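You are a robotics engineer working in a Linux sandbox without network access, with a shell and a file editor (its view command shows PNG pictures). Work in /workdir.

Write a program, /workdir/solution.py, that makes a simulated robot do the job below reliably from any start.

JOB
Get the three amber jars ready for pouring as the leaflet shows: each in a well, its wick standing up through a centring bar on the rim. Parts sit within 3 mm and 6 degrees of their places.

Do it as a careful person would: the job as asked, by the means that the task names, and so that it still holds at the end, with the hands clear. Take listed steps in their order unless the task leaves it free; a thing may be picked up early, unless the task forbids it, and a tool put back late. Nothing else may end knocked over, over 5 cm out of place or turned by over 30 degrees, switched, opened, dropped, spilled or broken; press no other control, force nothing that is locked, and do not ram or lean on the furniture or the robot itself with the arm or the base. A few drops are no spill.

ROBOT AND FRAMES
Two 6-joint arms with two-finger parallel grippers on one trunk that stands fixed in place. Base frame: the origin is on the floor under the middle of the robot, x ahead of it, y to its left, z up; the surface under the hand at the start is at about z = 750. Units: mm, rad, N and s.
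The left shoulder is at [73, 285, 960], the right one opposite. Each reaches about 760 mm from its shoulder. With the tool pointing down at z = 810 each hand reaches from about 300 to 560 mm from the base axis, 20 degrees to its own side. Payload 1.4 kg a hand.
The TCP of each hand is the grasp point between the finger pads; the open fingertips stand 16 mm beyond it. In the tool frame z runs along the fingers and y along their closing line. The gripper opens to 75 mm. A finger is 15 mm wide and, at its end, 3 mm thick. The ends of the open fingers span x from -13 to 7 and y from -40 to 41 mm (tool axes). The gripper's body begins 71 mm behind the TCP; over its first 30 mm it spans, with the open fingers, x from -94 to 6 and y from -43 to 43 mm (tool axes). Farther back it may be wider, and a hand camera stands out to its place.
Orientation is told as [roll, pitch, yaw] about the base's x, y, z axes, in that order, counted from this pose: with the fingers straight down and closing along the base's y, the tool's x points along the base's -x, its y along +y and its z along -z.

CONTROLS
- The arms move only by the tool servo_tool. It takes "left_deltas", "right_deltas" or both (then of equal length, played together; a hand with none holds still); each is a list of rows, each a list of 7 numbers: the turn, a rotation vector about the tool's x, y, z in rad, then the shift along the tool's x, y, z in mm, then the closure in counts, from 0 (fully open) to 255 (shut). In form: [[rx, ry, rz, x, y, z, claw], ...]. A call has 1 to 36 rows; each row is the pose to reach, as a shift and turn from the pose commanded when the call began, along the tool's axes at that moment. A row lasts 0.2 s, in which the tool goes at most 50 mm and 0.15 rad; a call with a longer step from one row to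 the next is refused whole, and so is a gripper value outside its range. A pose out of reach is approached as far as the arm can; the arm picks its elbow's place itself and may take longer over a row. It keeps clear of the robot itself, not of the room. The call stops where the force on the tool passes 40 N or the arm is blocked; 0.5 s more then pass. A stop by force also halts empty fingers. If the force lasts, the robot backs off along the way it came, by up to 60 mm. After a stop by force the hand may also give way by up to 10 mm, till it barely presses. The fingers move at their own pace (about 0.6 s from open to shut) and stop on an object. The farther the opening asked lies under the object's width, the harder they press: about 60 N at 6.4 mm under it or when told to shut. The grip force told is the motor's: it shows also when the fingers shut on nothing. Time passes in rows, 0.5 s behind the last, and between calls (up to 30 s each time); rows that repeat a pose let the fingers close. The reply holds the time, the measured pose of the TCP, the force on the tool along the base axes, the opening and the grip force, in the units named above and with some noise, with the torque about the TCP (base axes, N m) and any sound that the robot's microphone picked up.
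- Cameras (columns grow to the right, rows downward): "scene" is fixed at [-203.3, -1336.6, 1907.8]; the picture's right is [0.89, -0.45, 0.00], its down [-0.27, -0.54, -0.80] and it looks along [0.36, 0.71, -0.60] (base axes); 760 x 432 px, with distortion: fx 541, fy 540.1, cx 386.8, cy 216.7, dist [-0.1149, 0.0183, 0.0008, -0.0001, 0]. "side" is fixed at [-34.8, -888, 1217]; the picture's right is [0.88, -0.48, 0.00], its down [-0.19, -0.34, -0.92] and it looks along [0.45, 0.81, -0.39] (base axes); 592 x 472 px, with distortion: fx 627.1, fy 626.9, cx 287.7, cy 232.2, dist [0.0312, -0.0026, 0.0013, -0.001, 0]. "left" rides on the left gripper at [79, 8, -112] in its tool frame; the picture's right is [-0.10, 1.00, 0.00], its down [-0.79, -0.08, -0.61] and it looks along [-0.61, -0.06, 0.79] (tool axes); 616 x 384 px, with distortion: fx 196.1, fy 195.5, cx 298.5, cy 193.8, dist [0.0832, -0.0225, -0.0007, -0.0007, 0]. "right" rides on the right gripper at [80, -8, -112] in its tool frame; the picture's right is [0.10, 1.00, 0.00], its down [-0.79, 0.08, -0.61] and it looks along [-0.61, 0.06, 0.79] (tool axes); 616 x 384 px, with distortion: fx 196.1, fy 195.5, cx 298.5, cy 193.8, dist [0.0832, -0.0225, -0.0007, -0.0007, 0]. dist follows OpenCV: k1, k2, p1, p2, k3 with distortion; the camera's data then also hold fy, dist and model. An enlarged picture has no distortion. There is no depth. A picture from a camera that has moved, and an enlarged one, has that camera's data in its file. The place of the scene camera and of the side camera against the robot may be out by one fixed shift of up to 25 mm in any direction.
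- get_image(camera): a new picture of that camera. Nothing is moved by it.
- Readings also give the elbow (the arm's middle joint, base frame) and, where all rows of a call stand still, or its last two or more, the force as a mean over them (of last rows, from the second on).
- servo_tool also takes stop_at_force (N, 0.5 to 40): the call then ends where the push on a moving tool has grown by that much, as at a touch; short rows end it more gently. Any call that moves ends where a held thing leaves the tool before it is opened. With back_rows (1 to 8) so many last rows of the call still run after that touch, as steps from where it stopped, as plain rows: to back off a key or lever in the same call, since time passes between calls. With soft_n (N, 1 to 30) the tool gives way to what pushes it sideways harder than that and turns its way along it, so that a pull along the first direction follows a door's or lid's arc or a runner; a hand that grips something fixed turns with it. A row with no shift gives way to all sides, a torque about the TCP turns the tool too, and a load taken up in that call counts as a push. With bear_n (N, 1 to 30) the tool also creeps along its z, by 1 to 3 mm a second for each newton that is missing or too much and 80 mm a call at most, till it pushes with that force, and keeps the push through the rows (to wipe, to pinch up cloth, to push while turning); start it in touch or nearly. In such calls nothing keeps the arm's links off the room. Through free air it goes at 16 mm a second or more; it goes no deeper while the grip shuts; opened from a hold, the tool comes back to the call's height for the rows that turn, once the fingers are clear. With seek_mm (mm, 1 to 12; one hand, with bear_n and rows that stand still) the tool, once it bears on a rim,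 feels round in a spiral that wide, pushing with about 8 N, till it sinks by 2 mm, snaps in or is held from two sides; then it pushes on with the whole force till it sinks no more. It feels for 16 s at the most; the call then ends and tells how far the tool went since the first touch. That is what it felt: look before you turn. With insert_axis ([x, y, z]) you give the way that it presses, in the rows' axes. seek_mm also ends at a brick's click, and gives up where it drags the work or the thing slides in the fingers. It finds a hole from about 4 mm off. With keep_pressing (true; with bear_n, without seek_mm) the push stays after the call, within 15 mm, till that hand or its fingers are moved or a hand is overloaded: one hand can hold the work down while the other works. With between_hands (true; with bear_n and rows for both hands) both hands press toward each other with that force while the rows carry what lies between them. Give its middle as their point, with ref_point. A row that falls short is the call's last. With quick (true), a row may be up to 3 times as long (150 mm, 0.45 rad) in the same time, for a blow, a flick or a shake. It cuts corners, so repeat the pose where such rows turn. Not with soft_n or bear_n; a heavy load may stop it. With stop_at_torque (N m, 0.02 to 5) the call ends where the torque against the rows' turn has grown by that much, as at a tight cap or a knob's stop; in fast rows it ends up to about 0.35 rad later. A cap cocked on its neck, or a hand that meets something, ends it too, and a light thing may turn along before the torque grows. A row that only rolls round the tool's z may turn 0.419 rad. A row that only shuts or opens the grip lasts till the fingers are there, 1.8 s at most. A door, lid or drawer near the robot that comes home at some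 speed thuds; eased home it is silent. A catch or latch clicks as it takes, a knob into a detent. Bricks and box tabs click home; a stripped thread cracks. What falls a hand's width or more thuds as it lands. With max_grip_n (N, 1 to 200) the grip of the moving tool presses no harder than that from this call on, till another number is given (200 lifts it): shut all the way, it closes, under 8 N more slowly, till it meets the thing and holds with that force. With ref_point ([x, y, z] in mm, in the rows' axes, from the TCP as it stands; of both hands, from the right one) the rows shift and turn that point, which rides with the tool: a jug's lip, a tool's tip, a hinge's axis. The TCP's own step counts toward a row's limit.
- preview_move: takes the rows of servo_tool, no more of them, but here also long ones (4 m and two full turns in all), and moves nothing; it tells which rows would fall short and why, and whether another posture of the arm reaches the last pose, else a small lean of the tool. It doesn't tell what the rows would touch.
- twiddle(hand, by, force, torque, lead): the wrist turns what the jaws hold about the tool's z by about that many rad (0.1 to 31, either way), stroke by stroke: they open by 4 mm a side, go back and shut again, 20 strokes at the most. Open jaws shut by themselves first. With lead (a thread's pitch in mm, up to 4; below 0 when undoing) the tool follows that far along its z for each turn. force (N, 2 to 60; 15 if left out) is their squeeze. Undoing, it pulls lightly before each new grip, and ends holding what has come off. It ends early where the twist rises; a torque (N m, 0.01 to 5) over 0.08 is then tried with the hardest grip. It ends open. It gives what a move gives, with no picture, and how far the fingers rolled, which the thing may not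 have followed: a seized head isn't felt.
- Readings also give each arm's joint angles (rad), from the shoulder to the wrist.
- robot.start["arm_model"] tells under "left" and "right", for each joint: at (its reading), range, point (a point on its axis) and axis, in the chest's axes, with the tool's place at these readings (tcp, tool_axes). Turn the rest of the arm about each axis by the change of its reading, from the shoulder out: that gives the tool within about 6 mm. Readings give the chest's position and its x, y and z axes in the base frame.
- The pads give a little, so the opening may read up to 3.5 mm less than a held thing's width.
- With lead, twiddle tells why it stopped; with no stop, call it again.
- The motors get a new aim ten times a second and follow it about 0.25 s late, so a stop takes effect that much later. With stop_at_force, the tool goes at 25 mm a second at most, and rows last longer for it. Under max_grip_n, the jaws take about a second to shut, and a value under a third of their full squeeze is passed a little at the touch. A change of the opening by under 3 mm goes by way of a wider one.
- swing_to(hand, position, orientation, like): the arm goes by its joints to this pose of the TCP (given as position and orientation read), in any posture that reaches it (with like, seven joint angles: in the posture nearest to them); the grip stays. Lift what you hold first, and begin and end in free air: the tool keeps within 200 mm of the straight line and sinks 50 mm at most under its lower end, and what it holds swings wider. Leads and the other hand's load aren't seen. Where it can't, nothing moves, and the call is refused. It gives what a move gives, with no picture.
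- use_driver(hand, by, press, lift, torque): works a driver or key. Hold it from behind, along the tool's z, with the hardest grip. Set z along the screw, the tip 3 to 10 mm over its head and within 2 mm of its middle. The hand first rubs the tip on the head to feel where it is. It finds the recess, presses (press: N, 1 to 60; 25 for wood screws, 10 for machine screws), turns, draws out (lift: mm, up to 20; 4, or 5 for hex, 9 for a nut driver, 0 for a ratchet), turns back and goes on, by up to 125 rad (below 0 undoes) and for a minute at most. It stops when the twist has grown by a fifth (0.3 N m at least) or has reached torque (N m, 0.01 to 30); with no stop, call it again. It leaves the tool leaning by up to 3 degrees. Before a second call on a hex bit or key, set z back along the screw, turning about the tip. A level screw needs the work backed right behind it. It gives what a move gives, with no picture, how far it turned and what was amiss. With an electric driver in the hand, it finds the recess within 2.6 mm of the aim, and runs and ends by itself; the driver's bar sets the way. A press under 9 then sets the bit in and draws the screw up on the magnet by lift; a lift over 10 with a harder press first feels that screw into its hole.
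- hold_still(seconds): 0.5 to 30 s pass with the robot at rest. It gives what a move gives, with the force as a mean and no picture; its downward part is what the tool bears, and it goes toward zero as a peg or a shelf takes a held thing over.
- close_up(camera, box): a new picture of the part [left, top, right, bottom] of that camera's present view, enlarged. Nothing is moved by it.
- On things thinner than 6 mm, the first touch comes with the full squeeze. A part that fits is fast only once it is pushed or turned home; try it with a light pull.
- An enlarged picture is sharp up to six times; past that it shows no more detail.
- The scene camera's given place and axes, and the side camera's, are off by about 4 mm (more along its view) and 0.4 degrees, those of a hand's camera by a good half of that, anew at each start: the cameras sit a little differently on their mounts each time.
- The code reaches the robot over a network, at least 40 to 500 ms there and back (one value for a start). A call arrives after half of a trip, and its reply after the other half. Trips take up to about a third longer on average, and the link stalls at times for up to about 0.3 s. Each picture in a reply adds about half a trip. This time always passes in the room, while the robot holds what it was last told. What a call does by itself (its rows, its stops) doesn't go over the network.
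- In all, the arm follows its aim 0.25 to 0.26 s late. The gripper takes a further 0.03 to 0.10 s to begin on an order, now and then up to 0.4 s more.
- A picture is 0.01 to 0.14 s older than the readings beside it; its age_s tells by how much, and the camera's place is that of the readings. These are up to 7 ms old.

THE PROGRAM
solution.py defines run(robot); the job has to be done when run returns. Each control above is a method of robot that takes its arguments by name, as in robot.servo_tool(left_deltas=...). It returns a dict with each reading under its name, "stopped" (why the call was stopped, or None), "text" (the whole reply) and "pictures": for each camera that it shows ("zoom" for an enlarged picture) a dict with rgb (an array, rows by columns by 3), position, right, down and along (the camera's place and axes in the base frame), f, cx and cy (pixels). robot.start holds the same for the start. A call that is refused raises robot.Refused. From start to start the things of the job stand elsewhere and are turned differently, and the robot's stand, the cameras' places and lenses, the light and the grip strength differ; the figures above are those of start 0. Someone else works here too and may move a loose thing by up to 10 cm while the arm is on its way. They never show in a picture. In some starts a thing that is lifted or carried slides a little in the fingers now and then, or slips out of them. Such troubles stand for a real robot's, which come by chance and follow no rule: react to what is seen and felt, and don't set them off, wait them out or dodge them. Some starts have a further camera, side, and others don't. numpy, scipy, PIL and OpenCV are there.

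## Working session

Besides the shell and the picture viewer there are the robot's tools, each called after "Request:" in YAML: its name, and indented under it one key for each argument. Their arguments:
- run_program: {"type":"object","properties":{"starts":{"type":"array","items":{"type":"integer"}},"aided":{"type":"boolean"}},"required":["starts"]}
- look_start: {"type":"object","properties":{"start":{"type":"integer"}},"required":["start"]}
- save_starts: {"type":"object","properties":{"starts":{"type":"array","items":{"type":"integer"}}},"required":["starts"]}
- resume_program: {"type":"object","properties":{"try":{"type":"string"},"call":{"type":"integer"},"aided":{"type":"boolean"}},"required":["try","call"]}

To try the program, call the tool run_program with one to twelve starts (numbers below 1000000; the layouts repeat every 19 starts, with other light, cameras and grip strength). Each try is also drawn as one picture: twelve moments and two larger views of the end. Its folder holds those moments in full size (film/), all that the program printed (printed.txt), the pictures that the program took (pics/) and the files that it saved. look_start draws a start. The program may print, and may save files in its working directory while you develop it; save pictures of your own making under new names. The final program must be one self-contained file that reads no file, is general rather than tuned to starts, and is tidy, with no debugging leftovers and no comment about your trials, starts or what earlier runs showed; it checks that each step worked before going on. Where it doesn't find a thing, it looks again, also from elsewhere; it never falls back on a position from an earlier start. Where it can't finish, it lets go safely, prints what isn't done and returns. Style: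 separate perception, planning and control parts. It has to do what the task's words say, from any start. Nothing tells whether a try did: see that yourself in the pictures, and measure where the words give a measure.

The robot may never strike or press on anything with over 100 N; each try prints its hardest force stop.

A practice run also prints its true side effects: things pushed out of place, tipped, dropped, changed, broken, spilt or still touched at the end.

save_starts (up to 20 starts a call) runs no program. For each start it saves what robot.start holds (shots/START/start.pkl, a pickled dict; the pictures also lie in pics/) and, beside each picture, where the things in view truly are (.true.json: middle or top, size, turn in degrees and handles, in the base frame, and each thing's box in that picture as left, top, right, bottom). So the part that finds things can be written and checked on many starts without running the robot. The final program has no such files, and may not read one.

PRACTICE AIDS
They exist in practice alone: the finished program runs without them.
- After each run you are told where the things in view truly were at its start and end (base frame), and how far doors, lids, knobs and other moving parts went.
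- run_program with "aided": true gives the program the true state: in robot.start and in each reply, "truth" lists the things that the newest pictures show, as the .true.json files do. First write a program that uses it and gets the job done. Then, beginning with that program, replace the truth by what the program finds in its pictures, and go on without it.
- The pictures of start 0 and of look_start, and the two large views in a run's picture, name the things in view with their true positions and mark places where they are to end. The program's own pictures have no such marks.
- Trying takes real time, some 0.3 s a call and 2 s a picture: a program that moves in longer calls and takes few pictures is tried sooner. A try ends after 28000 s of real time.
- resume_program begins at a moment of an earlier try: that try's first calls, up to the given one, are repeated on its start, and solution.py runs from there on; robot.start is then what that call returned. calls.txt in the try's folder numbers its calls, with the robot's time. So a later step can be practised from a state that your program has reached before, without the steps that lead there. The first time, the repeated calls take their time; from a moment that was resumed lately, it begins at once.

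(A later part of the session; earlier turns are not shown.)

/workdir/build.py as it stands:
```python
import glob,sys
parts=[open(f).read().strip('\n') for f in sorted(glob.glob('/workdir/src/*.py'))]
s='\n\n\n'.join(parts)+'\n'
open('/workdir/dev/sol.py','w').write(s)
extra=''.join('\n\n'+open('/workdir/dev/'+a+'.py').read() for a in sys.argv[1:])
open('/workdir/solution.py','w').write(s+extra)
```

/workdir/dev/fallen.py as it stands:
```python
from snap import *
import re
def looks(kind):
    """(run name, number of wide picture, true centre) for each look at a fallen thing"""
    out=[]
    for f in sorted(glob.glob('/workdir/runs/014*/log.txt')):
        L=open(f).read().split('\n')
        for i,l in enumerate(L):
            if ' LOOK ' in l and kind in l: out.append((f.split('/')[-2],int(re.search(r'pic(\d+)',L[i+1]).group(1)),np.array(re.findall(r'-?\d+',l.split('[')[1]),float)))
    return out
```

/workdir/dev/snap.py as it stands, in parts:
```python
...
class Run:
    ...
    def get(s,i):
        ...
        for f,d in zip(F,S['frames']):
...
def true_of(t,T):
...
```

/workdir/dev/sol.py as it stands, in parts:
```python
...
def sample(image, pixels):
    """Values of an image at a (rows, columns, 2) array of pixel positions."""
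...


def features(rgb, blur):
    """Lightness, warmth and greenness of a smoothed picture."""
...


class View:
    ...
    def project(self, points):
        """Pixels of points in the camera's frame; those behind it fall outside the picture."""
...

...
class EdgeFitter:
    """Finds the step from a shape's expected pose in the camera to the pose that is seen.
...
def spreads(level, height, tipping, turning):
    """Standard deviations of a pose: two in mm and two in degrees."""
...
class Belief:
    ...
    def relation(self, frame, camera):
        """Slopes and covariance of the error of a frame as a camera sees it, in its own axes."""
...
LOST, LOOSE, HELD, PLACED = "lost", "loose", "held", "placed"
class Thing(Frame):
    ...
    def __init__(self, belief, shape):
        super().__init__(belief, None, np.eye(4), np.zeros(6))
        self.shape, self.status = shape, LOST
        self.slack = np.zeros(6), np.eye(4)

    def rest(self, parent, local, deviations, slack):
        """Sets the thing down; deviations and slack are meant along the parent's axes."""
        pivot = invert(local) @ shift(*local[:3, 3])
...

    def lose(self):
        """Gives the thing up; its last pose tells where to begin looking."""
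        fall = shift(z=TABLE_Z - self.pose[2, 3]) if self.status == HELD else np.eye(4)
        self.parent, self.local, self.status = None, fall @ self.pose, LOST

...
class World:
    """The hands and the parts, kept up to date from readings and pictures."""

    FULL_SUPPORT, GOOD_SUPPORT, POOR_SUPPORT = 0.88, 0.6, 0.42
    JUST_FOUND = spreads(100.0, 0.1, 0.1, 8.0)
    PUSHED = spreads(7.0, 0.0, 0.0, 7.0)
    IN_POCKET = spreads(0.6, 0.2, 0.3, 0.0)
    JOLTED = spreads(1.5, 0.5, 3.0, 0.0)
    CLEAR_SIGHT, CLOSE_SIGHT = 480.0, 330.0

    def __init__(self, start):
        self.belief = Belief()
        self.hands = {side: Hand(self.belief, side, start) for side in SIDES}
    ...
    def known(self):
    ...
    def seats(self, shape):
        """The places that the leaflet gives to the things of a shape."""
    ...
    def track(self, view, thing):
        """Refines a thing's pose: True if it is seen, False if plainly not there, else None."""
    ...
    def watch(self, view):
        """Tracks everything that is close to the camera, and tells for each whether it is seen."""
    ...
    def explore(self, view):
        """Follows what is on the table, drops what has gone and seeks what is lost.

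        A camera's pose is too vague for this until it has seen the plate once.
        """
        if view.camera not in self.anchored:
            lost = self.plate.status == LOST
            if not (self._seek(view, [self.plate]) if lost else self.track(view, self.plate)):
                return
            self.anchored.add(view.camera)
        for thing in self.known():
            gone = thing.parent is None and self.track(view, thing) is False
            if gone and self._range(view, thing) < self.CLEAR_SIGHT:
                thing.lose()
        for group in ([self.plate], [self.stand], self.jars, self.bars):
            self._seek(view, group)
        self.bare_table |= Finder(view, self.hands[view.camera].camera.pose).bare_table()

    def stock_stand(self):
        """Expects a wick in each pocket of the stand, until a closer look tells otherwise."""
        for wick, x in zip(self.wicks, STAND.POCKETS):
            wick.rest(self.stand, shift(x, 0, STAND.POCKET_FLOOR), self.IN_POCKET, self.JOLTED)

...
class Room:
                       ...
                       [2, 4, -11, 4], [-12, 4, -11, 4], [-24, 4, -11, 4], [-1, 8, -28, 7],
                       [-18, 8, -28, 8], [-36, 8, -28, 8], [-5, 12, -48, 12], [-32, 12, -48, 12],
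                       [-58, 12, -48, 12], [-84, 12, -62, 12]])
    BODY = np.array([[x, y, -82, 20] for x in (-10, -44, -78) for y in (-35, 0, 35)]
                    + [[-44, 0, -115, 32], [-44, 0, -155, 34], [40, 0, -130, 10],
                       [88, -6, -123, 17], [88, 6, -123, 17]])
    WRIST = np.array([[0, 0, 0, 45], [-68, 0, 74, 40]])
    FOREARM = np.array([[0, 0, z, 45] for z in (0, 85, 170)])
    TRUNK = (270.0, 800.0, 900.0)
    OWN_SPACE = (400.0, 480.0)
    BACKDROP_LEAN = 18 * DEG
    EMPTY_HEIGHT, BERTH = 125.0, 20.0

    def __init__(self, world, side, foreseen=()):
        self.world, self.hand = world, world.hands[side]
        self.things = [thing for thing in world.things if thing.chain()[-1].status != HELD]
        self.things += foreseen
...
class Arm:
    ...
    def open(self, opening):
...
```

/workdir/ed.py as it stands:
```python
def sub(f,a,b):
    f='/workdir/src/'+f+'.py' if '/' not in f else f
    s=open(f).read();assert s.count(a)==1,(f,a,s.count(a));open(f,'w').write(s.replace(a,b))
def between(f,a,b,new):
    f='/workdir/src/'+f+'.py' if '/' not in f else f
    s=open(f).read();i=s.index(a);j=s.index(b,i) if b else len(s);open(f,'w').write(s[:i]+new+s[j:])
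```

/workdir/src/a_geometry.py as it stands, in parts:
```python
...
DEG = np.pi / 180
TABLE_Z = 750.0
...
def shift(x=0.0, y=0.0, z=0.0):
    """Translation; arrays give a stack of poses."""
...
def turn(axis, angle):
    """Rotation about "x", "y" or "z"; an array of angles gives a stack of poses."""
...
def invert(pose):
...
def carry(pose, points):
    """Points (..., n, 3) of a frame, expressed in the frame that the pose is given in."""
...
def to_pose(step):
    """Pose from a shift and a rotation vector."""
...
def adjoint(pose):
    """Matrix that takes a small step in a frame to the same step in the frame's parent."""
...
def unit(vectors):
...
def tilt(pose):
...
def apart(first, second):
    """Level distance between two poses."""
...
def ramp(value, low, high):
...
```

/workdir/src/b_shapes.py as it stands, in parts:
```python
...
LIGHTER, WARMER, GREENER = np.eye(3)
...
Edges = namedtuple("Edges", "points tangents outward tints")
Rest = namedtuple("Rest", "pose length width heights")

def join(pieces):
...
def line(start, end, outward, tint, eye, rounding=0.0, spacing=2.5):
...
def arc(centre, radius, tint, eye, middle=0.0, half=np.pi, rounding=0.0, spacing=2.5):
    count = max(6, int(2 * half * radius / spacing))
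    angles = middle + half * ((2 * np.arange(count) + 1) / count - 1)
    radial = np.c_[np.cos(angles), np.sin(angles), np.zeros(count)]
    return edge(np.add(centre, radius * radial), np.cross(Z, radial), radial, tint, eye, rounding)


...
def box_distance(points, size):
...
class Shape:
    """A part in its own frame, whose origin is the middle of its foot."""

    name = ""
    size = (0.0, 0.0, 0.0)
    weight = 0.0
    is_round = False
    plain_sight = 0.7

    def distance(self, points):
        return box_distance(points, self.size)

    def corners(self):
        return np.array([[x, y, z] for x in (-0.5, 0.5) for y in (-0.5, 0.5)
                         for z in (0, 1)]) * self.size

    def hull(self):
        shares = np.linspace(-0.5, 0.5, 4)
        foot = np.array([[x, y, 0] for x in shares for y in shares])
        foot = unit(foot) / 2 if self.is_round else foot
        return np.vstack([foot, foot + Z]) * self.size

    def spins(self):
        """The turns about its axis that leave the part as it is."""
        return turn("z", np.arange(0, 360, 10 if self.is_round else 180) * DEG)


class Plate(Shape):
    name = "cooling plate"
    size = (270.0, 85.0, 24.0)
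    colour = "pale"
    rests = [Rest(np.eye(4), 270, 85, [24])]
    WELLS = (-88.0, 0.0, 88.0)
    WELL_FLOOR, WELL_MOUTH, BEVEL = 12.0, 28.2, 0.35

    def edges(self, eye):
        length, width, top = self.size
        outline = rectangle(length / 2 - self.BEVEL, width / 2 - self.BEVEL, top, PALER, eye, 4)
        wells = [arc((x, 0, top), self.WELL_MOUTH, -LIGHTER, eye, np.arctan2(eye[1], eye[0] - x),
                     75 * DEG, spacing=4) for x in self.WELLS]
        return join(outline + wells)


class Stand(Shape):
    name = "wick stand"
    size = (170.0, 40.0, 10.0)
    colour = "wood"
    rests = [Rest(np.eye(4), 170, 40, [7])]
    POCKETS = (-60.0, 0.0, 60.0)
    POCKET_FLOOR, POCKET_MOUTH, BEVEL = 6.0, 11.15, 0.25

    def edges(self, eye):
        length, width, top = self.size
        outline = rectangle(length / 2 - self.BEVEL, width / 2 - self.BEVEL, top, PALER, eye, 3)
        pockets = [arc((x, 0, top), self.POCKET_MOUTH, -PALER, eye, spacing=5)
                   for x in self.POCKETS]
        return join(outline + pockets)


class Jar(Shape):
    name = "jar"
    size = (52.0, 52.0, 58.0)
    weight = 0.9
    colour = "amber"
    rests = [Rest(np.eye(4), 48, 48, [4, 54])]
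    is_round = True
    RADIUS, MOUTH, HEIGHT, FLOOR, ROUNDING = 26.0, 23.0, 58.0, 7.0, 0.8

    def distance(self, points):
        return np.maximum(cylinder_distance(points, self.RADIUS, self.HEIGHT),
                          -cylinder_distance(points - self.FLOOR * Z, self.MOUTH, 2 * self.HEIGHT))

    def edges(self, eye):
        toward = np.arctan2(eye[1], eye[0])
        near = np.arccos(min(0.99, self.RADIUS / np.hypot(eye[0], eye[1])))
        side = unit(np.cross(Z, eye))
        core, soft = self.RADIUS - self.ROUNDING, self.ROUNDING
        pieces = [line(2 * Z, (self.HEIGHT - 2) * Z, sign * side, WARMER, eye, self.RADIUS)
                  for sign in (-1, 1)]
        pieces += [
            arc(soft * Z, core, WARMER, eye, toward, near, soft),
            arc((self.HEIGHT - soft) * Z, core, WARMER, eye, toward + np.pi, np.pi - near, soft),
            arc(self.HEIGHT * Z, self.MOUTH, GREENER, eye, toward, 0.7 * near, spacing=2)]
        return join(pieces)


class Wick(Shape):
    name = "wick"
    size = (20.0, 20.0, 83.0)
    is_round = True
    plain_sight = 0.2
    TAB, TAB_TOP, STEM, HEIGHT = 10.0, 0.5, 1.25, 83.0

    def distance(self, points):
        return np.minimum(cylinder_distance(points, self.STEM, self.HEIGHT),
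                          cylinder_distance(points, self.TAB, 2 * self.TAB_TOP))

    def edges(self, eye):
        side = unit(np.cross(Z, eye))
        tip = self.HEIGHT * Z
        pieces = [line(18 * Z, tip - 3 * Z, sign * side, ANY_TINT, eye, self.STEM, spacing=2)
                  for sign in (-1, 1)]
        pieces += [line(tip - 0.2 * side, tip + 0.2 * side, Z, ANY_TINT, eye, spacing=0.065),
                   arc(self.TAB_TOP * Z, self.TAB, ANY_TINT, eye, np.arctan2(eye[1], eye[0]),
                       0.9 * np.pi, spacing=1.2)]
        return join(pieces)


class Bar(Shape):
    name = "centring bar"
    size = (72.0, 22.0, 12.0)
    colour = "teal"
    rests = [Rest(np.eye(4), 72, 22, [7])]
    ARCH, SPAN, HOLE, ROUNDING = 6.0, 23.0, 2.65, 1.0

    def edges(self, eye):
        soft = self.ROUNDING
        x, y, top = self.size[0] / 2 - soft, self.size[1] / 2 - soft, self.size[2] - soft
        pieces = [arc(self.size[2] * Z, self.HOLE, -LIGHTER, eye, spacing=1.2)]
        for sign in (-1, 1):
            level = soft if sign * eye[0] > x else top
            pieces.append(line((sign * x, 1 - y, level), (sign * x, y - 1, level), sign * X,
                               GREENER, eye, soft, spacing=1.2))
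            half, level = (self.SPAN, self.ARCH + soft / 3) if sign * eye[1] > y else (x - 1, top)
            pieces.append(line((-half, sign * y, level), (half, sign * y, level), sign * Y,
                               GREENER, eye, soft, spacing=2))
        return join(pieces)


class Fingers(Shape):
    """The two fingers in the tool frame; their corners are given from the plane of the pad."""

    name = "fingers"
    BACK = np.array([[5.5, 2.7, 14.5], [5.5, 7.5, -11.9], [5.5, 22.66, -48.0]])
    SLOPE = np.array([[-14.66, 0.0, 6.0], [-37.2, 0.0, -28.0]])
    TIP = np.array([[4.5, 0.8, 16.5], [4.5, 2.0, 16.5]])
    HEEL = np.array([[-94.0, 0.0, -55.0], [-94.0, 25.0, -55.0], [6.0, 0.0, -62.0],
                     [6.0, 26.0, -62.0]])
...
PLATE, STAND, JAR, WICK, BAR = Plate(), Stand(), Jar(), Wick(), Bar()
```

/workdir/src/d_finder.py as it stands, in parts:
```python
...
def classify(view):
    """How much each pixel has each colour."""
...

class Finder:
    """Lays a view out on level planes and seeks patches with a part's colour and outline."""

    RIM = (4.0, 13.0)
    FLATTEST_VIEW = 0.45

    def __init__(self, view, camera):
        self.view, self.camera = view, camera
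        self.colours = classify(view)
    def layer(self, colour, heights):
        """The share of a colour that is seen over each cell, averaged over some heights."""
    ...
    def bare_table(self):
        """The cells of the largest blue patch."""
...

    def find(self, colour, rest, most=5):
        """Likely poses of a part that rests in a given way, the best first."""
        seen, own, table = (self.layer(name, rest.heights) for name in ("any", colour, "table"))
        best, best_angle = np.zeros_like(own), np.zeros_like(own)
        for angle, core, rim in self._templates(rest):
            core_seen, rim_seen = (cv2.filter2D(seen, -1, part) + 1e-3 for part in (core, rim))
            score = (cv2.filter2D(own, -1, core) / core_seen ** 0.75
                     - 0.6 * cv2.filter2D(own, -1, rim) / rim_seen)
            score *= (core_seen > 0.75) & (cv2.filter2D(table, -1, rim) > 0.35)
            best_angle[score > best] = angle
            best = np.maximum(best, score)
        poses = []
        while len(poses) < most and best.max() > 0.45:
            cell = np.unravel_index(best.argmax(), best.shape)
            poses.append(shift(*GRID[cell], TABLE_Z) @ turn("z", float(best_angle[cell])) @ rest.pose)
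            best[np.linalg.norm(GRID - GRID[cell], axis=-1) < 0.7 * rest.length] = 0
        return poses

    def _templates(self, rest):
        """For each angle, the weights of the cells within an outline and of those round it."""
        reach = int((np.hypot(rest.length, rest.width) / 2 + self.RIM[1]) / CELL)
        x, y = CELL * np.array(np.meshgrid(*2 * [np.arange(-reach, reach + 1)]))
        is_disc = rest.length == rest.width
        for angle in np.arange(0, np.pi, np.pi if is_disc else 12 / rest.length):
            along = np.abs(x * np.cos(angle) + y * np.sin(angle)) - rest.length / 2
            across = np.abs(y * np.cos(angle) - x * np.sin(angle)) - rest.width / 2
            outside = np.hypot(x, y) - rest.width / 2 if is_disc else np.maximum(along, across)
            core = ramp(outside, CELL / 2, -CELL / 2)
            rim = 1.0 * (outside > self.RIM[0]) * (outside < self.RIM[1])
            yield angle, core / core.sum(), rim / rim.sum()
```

View /tmp/m.png

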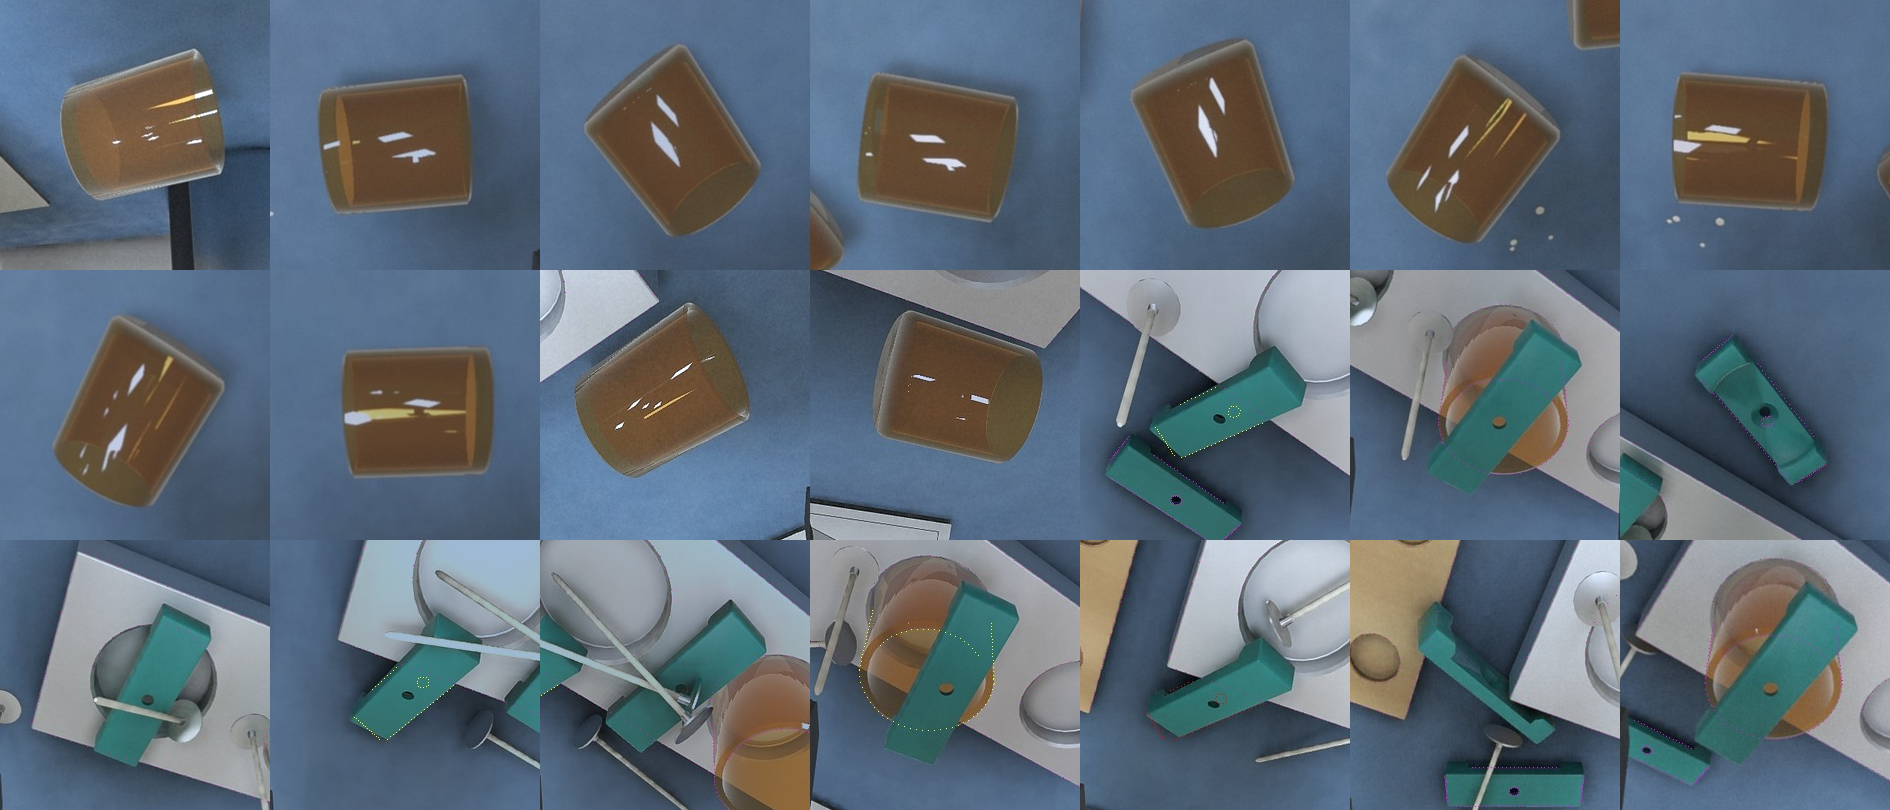

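```bash
cd /workdir && cp -r src /tmp/src_013 && python - <<'E'
from ed import *
sub('b_shapes','''Rest = namedtuple("Rest", "pose length width heights")''','''Footprint = namedtuple("Footprint", "length width heights")''')
sub('b_shapes','rests = [Rest(np.eye(4), 270, 85, [24])]','footprint = Footprint(270, 85, [24])')
sub('b_shapes','rests = [Rest(np.eye(4), 170, 40, [7])]','footprint = Footprint(170, 40, [7])')
sub('b_shapes','''rests = [Rest(np.eye(4), 48, 48, [4, 54])]''','''footprint = Footprint(48, 48, [4, 54])
    spine, girth = 0.0, 52.0
    tumbles = [turn("z", yaw * DEG) @ turn("y", tip * DEG)
               for tip, stride in ((0, 360), (40, 45), (90, 30), (180, 360))
               for yaw in range(0, 360, stride)]''')
sub('b_shapes','''rests = [Rest(np.eye(4), 72, 22, [7])]''','''footprint = Footprint(72, 22, [7])
    spine, girth = 60.0, 14.0
    tumbles = turn("x", np.arange(0, 360, 45) * DEG)''')
sub('b_shapes','''    plain_sight = 0.2
''','''    plain_sight = 0.2
    spine, girth = 78.0, 2.5
    tumbles = turn("y", np.array([90, -90]) * DEG)
''')
sub('b_shapes','''    """A part in its own frame, whose origin is the middle of its foot."""
''','''    """A part in its own frame, whose origin is the middle of its foot.

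    Upright on the table, a part is sought by its colour and footprint. Fallen, it is sought as a
    rod with the length of its spine; tumbles are the ways in which it may lie along that rod.
    """
''')
sub('b_shapes','count = max(6, int(2 * half * radius / spacing))','count = max(1, int(2 * half * radius / spacing))')
between('b_shapes','''        near = np.arccos(min(0.99''','class Wick','''        near = np.arccos(self.RADIUS / max(self.RADIUS, np.hypot(eye[0], eye[1])))
        front, back = (toward, near), (toward + np.pi, np.pi - near)
        rim, lip = (back, front) if eye[2] > self.HEIGHT else (front, back)
        core, soft = self.RADIUS - self.ROUNDING, self.ROUNDING
        pieces = [arc(soft * Z, core, WARMER, eye, *(front if eye[2] > 0 else back), soft),
                  arc((self.HEIGHT - soft) * Z, core, WARMER, eye, *rim, soft),
                  arc(self.HEIGHT * Z, self.MOUTH, GREENER, eye, lip[0], 0.7 * near, spacing=2)]
        if near > 0.3:
            pieces += [line(2 * Z, (self.HEIGHT - 2) * Z, sign * unit(np.cross(Z, eye)), WARMER,
                            eye, self.RADIUS) for sign in (-1, 1)]
        if 0.1 < unit(eye)[2] < 0.55:
            pieces.append(arc(self.FLOOR * Z, self.MOUTH, WARMER, eye, toward, 0.7 * near))
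        return join(pieces)


''')
between('b_shapes','''        pieces = [arc(self.size[2] * Z, self.HOLE''','class Fingers','''        arch = self.ARCH + soft / 3
        above, below = eye[2] > top, eye[2] < soft
        outline = []
        for u, v in product((-1, 1), repeat=2):
            end, side = u * eye[0] > x, v * eye[1] > y
            quarter = [(end != above, (x, 0, top), (x, y - 1, top), X + Z, 1.2),
                       (end != below, (x, 0, soft), (x, y - 1, soft), X - Z, 1.2),
                       (end != side, (x, y, soft + 1), (x, y, top - 1), X + Y, 2),
                       (side != above, (0, y, top), (x - 1, y, top), Y + Z, 2),
                       (side != below, (0, y, arch), (self.SPAN, y, arch), Y - Z, 2),
                       (side != below, (self.FOOT, y, soft), (x - 1, y, soft), Y - Z, 1.2)]
            outline += [line(*np.multiply(ends, (u, v, 1)), GREENER, eye, soft, spacing)
                        for contour, *ends, spacing in quarter if contour]
        if unit(eye)[2] > 0.2:
            outline.append(arc(self.size[2] * Z, self.HOLE, -LIGHTER, eye, spacing=1.2))
        return join(outline)


''')
sub('b_shapes','ARCH, SPAN, HOLE, ROUNDING = 6.0, 23.0, 2.65, 1.0','ARCH, SPAN, FOOT, HOLE, ROUNDING = 6.0, 22.0, 29.0, 2.65, 1.0')
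s=open('src/d_finder.py').read()
s=s.replace('''    def find(self, colour, rest, most=5):
        """Likely poses of a part that rests in a given way, the best first."""
        seen, own, table = (self.layer(name, rest.heights) for name in ("any", colour, "table"))
''','''    def find(self, shape, most=5):
        """Likely poses of a part that stands on the table, the best first."""
        length, width, heights = shape.footprint
        seen, own, table = (self.layer(name, heights) for name in ("any", shape.colour, "table"))
''').replace('self._templates(rest)','self._templates(length, width)').replace('_templates(self, rest)','_templates(self, length, width)').replace(' @ rest.pose','').replace('rest.','')
s+='''

class Carver:
    """Finds a fallen part as the rod in space that looks like it in shots from several sides."""

    def __init__(self, shots, shape, vacant):
        self.shots, self.shape, self.vacant = shots, shape, vacant
        self.maps = [self._likeness(*shot) for shot in shots]
        self.random = np.random.default_rng(0)

    def rods(self, spot, reach, most=3):
        """Poses in the middle of likely rods near a spot, with x along them, the best first."""
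        across = np.linspace(-reach, reach, 100)
        cells = np.stack(np.meshgrid(spot[0] + across, spot[1] + across,
                                     TABLE_Z + np.arange(3, 108, reach / 50)), axis=-1)
        votes = self._votes(cells.reshape(len(across), -1, 3)).ravel()
        cells = cells.reshape(-1, 3)[np.argsort(-votes)[:20000]]
        cells = cells[self.vacant(cells)][:1500]
        first, second = cells[self.random.integers(len(cells), size=(2, 20000))]
        near = np.linalg.norm(first - second, axis=1) < max(self.shape.size)
        middles, axes = (first + second)[near] / 2, unit(first - second)[near]
        scores, poses = self._scores(middles, axes), []
        while len(poses) < most and scores.max() > 0.1:
            middle = middles[scores.argmax()]
            poses.append(self._refined(middle, axes[scores.argmax()]))
            scores[np.linalg.norm(middles - middle, axis=1) < 20 + self.shape.girth / 2] = 0
        return poses

    def _refined(self, middle, axis):
        for spread in (2.0, 1.5, 1.0, 0.5):
            axes = unit(axis + spread * self.random.normal(0, 0.04, (400, 3)))
            middles = middle + spread * (self.random.normal(0, 1, (400, 3))
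                                         + self.random.normal(0, 5, (400, 1)) * axis)
            best = np.argsort(-self._scores(middles, axes))[:10]
            middle, axis = middles[best].mean(axis=0), unit(axes[best].mean(axis=0))
        x, y, z = axis if self.shape.spine else X
        return shift(*middle) @ turn("z", np.arctan2(y, x)) @ turn("y", -np.arcsin(z))

    def _scores(self, middles, axes):
        along = np.linspace(-0.5, 0.5, 20)[:, None] * self.shape.spine
        return self._votes(middles[:, None] + along * axes[:, None]).mean(axis=1)

    def _votes(self, points):
        """Near 1 where all shots agree; a shot that does not show a point half agrees."""
        votes = []
        for (view, eye), likeness in zip(self.shots, self.maps):
            pixels = view.project(carry(invert(eye), points))
            votes.append(0.45 + sample((likeness - 0.4) * view.free, pixels))
        return np.prod(votes, axis=0) ** (2 / len(votes))

    def _likeness(self, view, eye):
        width = self.shape.girth * view.focal / (eye[2, 3] - TABLE_Z)
        if self.shape is WICK:
            return cv2.GaussianBlur(cv2.dilate(streaks(view, width), np.ones((4, 4))), (0, 0), 1.5)
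        return cv2.GaussianBlur(classify(view)[self.shape.colour], (0, 0), width / 4)
'''
s=s.replace('''class Finder:''','''def streaks(view, width):
    """How much each pixel lies on a thin line that differs from both of its sides."""
    image = np.dstack([np.log(view.features[..., 0]), 1.5 * view.features[..., 1]])
    x, y = np.meshgrid(*2 * [np.arange(-14, 15)])
    best = np.zeros_like(view.free)
    for angle in np.arange(0, 180, 15) * DEG:
        along, across = x * np.cos(angle) + y * np.sin(angle), y * np.cos(angle) - x * np.sin(angle)
        bands = [np.exp(-(along / 7) ** 2 - (across - k * (width + 1)) ** 2) for k in (-1, 0, 1)]
        left, middle, right = (cv2.filter2D(image, -1, band / band.sum()) for band in bands)
        best = np.maximum(best, np.sum((middle - left) * (middle - right), axis=2))
    return ramp(np.sqrt(best), 0.03, 0.18)


class Finder:''')
open('src/d_finder.py','w').write(s)
sub('f_world','''        self.slack = np.zeros(6), np.eye(4)

''','''        self.slack = np.zeros(6), np.eye(4)
        self.upset = False

''')
sub('f_world','''    def lose(self):
        """Gives the thing up; its last pose tells where to begin looking."""
''','''    def lose(self, upset=True):
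        """Gives the thing up; its last pose tells where to begin looking."""
        self.upset = upset
''')
sub('f_world','''            gone = thing.parent is None and self.track(view, thing) is False
            if gone and self._range(view, thing) < self.CLEAR_SIGHT:
                thing.lose()
''','''            if thing.parent is None and thing.shape is not WICK:
                if self.track(view, thing) is False and self._range(view, thing) < self.CLEAR_SIGHT:
                    thing.lose(upset=tilt(thing.pose) > 5 * DEG)
''')
between('f_world','''    def stock_stand(self):''',None,'''    def shot(self, view):
        """A view with the pose of its camera, for use after the arm has moved on."""
        return view, self.hands[view.camera].camera.pose

    def leads(self, shape, shots, spot, reach):
        """Where near a spot some shots show something like a shape that is not yet known."""
        def vacant(points):
            jars = [box_distance(carry(invert(jar.pose), points), JAR.size) > 5
                    for jar in self.known() if jar.shape is shape is JAR]
            return np.all([self.distance(points, self.known()) > 3, *jars], axis=0)

        return Carver(shots, shape, vacant).rods(spot, reach)

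    def discover(self, thing, shots, spot):
        """Seeks a lost thing in any pose, in close shots of a spot of which the last is new."""
        shape, middle = thing.shape, shift(z=thing.shape.size[2] / 2)
        poses = [rod @ tumble @ invert(middle) for rod in self.leads(shape, shots, spot, 130.0)
                 for tumble in shape.tumbles]
        poses += [seat.pose for seat in self.seats(shape) if apart(seat.pose, shift(*spot)) < 130]
        support, pose = max((self._weigh(shape, pose, shots) for pose in poses),
                            key=lambda trial: trial[0], default=(0, None))
        if support > self.SURE_SUPPORT:
            thing.rest(None, pose, self.FALLEN / 4, self.FALLEN)
            self.track(shots[-1][0], thing)

    def stock_stand(self):
        """Expects a wick in each pocket of the stand, until a closer look tells otherwise."""
        for wick, x in zip(self.wicks, STAND.POCKETS):
            wick.rest(self.stand, shift(x, 0, STAND.POCKET_FLOOR), self.IN_POCKET, self.JOLTED)

    def _range(self, view, thing):
        return self.distance(self.hands[view.camera].camera.pose[None, :3, 3], [thing])[0]

    def _seek(self, view, group):
        """Looks for the lost ones among like things, as far as they still stand on the table."""
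        lost = [thing for thing in group if thing.status == LOST and not thing.upset]
        for pose in Finder(*self.shot(view)).find(group[0].shape) if lost else []:
            if lost and self._confirm(view, lost[-1], pose):
                lost.pop()

    def _confirm(self, view, thing, pose):
        """Tries a pose on the table for a lost thing, and keeps it if the picture bears it out."""
        middle = carry(pose, thing.shape.corners()).mean(axis=0, keepdims=True)
        if any(box_distance(carry(invert(other.pose), middle), other.shape.size) < 3
               for other in self.known()):
            return False
        former = thing.pose
        poses = pose @ thing.shape.spins()
        thing.rest(None, poses[np.argmax(poses[:, :3, 0] @ former[:3, 0])], self.JUST_FOUND,
                   self.PUSHED)
        if not self.track(view, thing):
            thing.local, thing.status = former, LOST
        return thing.status != LOST

    def _weigh(self, shape, pose, shots):
        """Refines a rough pose from shot to shot; gives the mean support and the pose."""
        root = adjoint(shift(z=shape.size[2] / 2)) * self.FALLEN
        covariance, fits = root @ root.T, []
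        for view, eye in [*shots, shots[0]]:
            fit = self._fitter(view, eye, shape, pose, covariance + np.diag(self.SHOT_ERROR ** 2),
                               self.known()).fit()
            fits += [fit] if fit else []
            if fit and fit.support > self.GOOD_SUPPORT:
                pose, covariance = pose @ to_pose(fit.step), fit.covariance
            elif sum(fit.support < self.GOOD_SUPPORT for fit in fits) > 1:
                return 0, pose
        hull = carry(pose, shape.hull())
        twins = [thing for thing in self.known() if thing.shape is shape
                 and np.linalg.norm(thing.pose[:3, 3] - pose[:3, 3]) < min(shape.size) / 2]
        if (len(fits) < 3 or twins or hull[:, 2].min() < TABLE_Z - 6
                or self.distance(hull, self.known()).min() < -6):
            return 0, pose
        weights = np.array([fit.exposure for fit in fits[1:]])
        supports = np.array([fit.support for fit in fits[1:]])
        return (weights @ supports + 0.3 * self.GOOD_SUPPORT) / (weights.sum() + 0.3), pose

    def _fit(self, view, frame, shape):
        camera = self.hands[view.camera].camera
        covariance = self.belief.relation(frame, camera)[1]
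        others = [thing for thing in self.known() if thing is not frame]
        return self._fitter(view, camera.pose, shape, frame.pose, covariance, others).fit()

    def _fitter(self, view, eye, shape, pose, covariance, others):
        sight = np.linspace(eye[:3, 3], pose[:3, 3], 30)
        others = [thing for thing in others if self.distance(sight, [thing]).min() < max(shape.size)]

        def hidden(points):
            blocked = np.zeros(len(points), bool)
            ranges = np.linalg.norm(points, axis=1, keepdims=True)
            for other in others:
                nearest = self.distance(sight[:1], [other])[0]
                farthest = np.linalg.norm(other.corners() - sight[0], axis=1).max()
                depths = np.minimum(np.arange(nearest, farthest, 4.0), ranges - 4)
                rays = carry(eye, unit(points)[:, None] * depths[..., None])
                blocked |= (self.distance(rays, [other]) < 1.2).any(axis=1)
            return blocked

        return EdgeFitter(view, shape, invert(eye) @ pose, covariance, hidden)
''')
sub('f_world','Finder(view, self.hands[view.camera].camera.pose).bare_table()','Finder(*self.shot(view)).bare_table()')
sub('f_world','''    FULL_SUPPORT, GOOD_SUPPORT, POOR_SUPPORT = 0.88, 0.6, 0.42
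''','''    FULL_SUPPORT, SURE_SUPPORT, GOOD_SUPPORT, POOR_SUPPORT = 0.88, 0.75, 0.6, 0.42
    FALLEN = spreads(6.0, 6.0, 12.0, 12.0)
    SHOT_ERROR = spreads(1.0, 1.0, 0.5, 0.5)
''')
sub('b_shapes','''    def edges(self, eye):
        side = unit(np.cross(Z, eye))
        tip =''','''    def hull(self):
        points = super().hull()
        return np.vstack([points[points[:, 2] == 0], np.linspace(0, self.HEIGHT * Z, 9)])

    def edges(self, eye):
        side = unit(np.cross(Z, eye))
        tip =''')
sub('g_planner','TRUNK = (270.0, 800.0, 900.0)','TRUNK = (320.0, 800.0, 910.0)')
E
python build.py hook; cd dev; cat > t3.py <<'E'
from fallen import *
kind=sys.argv[1];shape=dict(jar=JAR,wick=WICK,bar=BAR)[kind];done=set();cache={}
for n,i,c in looks(kind):
    if (n,tuple(c)) in done: continue
    done.add((n,tuple(c)))
    if n not in cache:
        r=Run(n);first=min(x[1] for x in looks('') if x[0]==n);S=[]
        for k in range(first+1,r.n+1,2):
            w,v,T=r.get(k)
            for t in w.things[2:]:
                if t.status!=PLACED: t.lose()
            w.watch(v);S.append((k,w,w.shot(v),T))
        cache={n:S}
    S=cache[n];own=[s for s in S if s[0]==i+1][0]
    ok=[s for s in S if s[2][0].camera==own[2][0].camera and (np.abs(s[2][0].project(carry(invert(s[2][1]),c[None]))[0]-[308,170])<[240,130]).all()]
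    ok=sorted(ok,key=lambda s:abs(s[0]-i-2))[:4];w=ok[-1][1];shots=[s[2] for s in ok]
    t=[x for x in w.parts[shape] if x.status==LOST or np.linalg.norm(x.corners().mean(0)-c)<10];t=min(t,key=lambda x:x.status==LOST);was=t.status;t.lose()
    sc=[];f=w._weigh;w._weigh=lambda *a:(sc.append(World._weigh(w,*a)),sc[-1])[1]
    t0=time.process_time();w.discover(t,shots,c+[20,-20,0]);u=true_of(t,own[3]);u0=min(own[3],key=lambda u:np.linalg.norm(c-u['centre']))
    riv=[s for s,p in sc if np.linalg.norm(carry(p,shape.corners()).mean(0)-t.corners().mean(0))<25 and p[:3,2]@t.pose[:3,2]<.9]
    near=[s for s,p in sc if np.linalg.norm(carry(p,shape.corners()).mean(0)-c)<7]
    print(n[4:],c,u0['tilt'],len(shots),t.status,'err',t.corners().mean(0)-u['centre'],'tilt %.0f/%d'%(tilt(t.pose)/DEG,u['tilt']),'best %.2f rival %.2f own %.2f'%(max([s for s,p in sc]+[0]),max(riv+[0]),max(near+[0])),'cpu %.0f'%(time.process_time()-t0))
    if was==LOST: t.lose()
    else: t.status=was
E
(python t3.py wick > /tmp/a.txt 2>&1 & python t3.py jar > /tmp/b.txt 2>&1; wait); cat /tmp/a.txt /tmp/b.txt
```

```text
start0 [ 319. -258.  755.] 96 4 lost err [ 39.  -43.1  36.5] tilt 0/96 best 0.00 rival 0.00 own 0.00 cpu 4
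start0 [ 319. -355.  763.] 93 3 lost err [ 39.1 -43.1  36.5] tilt 0/96 best 0.00 rival 0.00 own 0.00 cpu 3
start0 [ 447. -158.  815.] 0 4 lost err [ 39.1 -43.1  36.5] tilt 0/96 best 0.00 rival 0.00 own 0.00 cpu 4
start1 [521. -86. 815.] 0 4 lost err [ -1.8  25.2 -23.5] tilt 0/0 best 0.00 rival 0.00 own 0.00 cpu 4
start1 [ 512. -142.  801.] 45 4 lost err [ -1.8  25.2 -23.5] tilt 0/0 best 0.00 rival 0.00 own 0.00 cpu 4
start1 [ 567. -202.  791.] 0 4 loose err [ 2.6  4.4 -0.3] tilt 0/0 best 0.97 rival 0.00 own 0.97 cpu 4
start2 [ 422. -172.  786.] 124 4 lost err [-5.5 68.   5.5] tilt 0/124 best 0.00 rival 0.00 own 0.00 cpu 4
start2 [ 430. -179.  793.] 94 4 lost err [-5.5 68.   5.5] tilt 0/124 best 0.00 rival 0.00 own 0.00 cpu 4
start2 [ 493. -119.  755.] 96 4 loose err [ 0.9 -0.9 -0.3] tilt 95/96 best 0.90 rival 0.00 own 0.90 cpu 4
start4 [464. -88. 815.] 0 4 lost err [  4.7  20.7 -23.5] tilt 0/0 best 0.00 rival 0.00 own 0.00 cpu 4
start4 [ 442. -122.  775.] 85 4 loose err [ 3.6 -1.   1.1] tilt 113/113 best 0.91 rival 0.00 own 0.00 cpu 4
start4 [ 524. -101.  767.] 113 4 loose err [ 4.1 -1.1  0.8] tilt 112/113 best 0.92 rival 0.00 own 0.92 cpu 4
start5 [ 456. -169.  815.] 0 3 lost err [  7.9  29.7 -23.5] tilt 1/0 best 0.57 rival 0.00 own 0.00 cpu 3
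start5 [499. -91. 815.] 0 2 lost err [  7.9  29.7 -23.5] tilt 1/0 best 0.65 rival 0.00 own 0.00 cpu 2
start5 [ 575. -177.  766.] 81 4 lost err [  7.9  29.7 -23.5] tilt 1/0 best 0.00 rival 0.00 own 0.00 cpu 3
start7 [ 352. -229.  801.] 0 4 loose err [-0.3  2.3  0.5] tilt 1/0 best 0.90 rival 0.00 own 0.00 cpu 4
start7 [ 393. -207.  791.] 0 4 lost err [ 6.1 20.  -9.5] tilt 0/0 best 0.00 rival 0.00 own 0.00 cpu 4
start7 [ 458. -180.  763.] 86 4 loose err [-0.   1.6 -0.1] tilt 84/86 best 0.88 rival 0.00 own 0.88 cpu 4
start9 [ 462. -160.  777.] 87 4 loose err [-4.7 -1.7  0.3] tilt 2/0 best 0.92 rival 0.00 own 0.00 cpu 4
start9 [ 497. -247.  791.] 0 3 loose err [-3.1 -0.5  0.5] tilt 2/0 best 0.96 rival 0.00 own 0.96 cpu 3
start9 [ 506. -136.  815.] 0 4 loose err [-3.9  0.  -0.3] tilt 1/0 best 0.92 rival 0.00 own 0.92 cpu 4
start0 [414. -12. 791.] 0 2 lost err [-0.1 -1.9 -0. ] tilt 0/0 best 0.00 rival 0.00 own 0.00 cpu 5
start0 [324. 129. 779.] 0 2 loose err [ 0.3 -2.6 -0.6] tilt 0/0 best 0.79 rival 0.69 own 0.79 cpu 9
start0 [576. 215. 779.] 0 2 loose err [ 0.7 -0.6  0. ] tilt 0/0 best 0.93 rival 0.80 own 0.93 cpu 5
start1 [415. 240. 779.] 0 2 loose err [-0.2  3.6  1. ] tilt 0/0 best 0.89 rival 0.79 own 0.89 cpu 5
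start1 [762. 215. 776.] 90 1 lost err [-156.2  -62.9  -22. ] tilt 82/90 best 0.00 rival 0.00 own 0.00 cpu 12
start1 [515. -50. 791.] 0 4 lost err [1.  3.4 0.4] tilt 0/0 best 0.00 rival 0.00 own 0.00 cpu 13
start2 [367. 161. 775.] 90 2 loose err [ 2.1 -2.3  0.3] tilt 90/90 best 0.84 rival 0.70 own 0.84 cpu 9
start2 [ 414. -100.  791.] 0 4 lost err [ 1.2 -0.9  0.2] tilt 0/0 best 0.00 rival 0.00 own 0.00 cpu 5
start2 [535. -20. 779.] 0 2 loose err [ 0.8  0.7 -1.2] tilt 1/0 best 0.91 rival 0.79 own 0.91 cpu 4
start4 [330. 227. 775.] 90 3 loose err [ 1.5 -2.7 -0.3] tilt 91/90 best 0.91 rival 0.70 own 0.91 cpu 8
start4 [347. 134. 775.] 90 3 loose err [ 1.6 -4.1 -0.2] tilt 90/90 best 0.91 rival 0.74 own 0.80 cpu 13
start4 [464. -49. 791.] 0 4 lost err [ 4.  -2.1  0.1] tilt 0/0 best 0.00 rival 0.00 own 0.00 cpu 9
start5 [595.   8. 779.] 0 2 loose err [-0.4 -2.  -0.3] tilt 1/0 best 0.86 rival 0.80 own 0.86 cpu 10
start5 [571. 203. 779.] 0 2 loose err [-0.2 -1.7 -0.6] tilt 0/0 best 0.92 rival 0.81 own 0.92 cpu 5
start5 [465.  39. 791.] 0 2 loose err [-0.2 -2.3 -1.5] tilt 0/0 best 0.91 rival 0.79 own 0.00 cpu 9
start7 [571. 191. 779.] 0 2 loose err [ 1.1  2.1 -0.5] tilt 1/0 best 0.92 rival 0.81 own 0.92 cpu 5
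start7 [371. 259. 775.] 90 2 loose err [0.3 2.1 2. ] tilt 90/90 best 0.82 rival 0.69 own 0.82 cpu 5
start7 [ 366. -138.  791.] 0 4 lost err [-0.3  1.7  0.3] tilt 0/0 best 0.00 rival 0.00 own 0.00 cpu 14
start9 [543.  61. 776.] 90 2 loose err [-2.3 -0.9 -0.5] tilt 90/90 best 0.85 rival 0.74 own 0.85 cpu 5
start9 [534. -66. 779.] 180 4 loose err [-1.9  0.2 -1.1] tilt 91/90 best 0.94 rival 0.77 own 0.79 cpu 10
start9 [466. -51. 791.] 0 4 loose err [-3.2 -1.1 -0.1] tilt 91/90 best 0.90 rival 0.73 own 0.00 cpu 13
```

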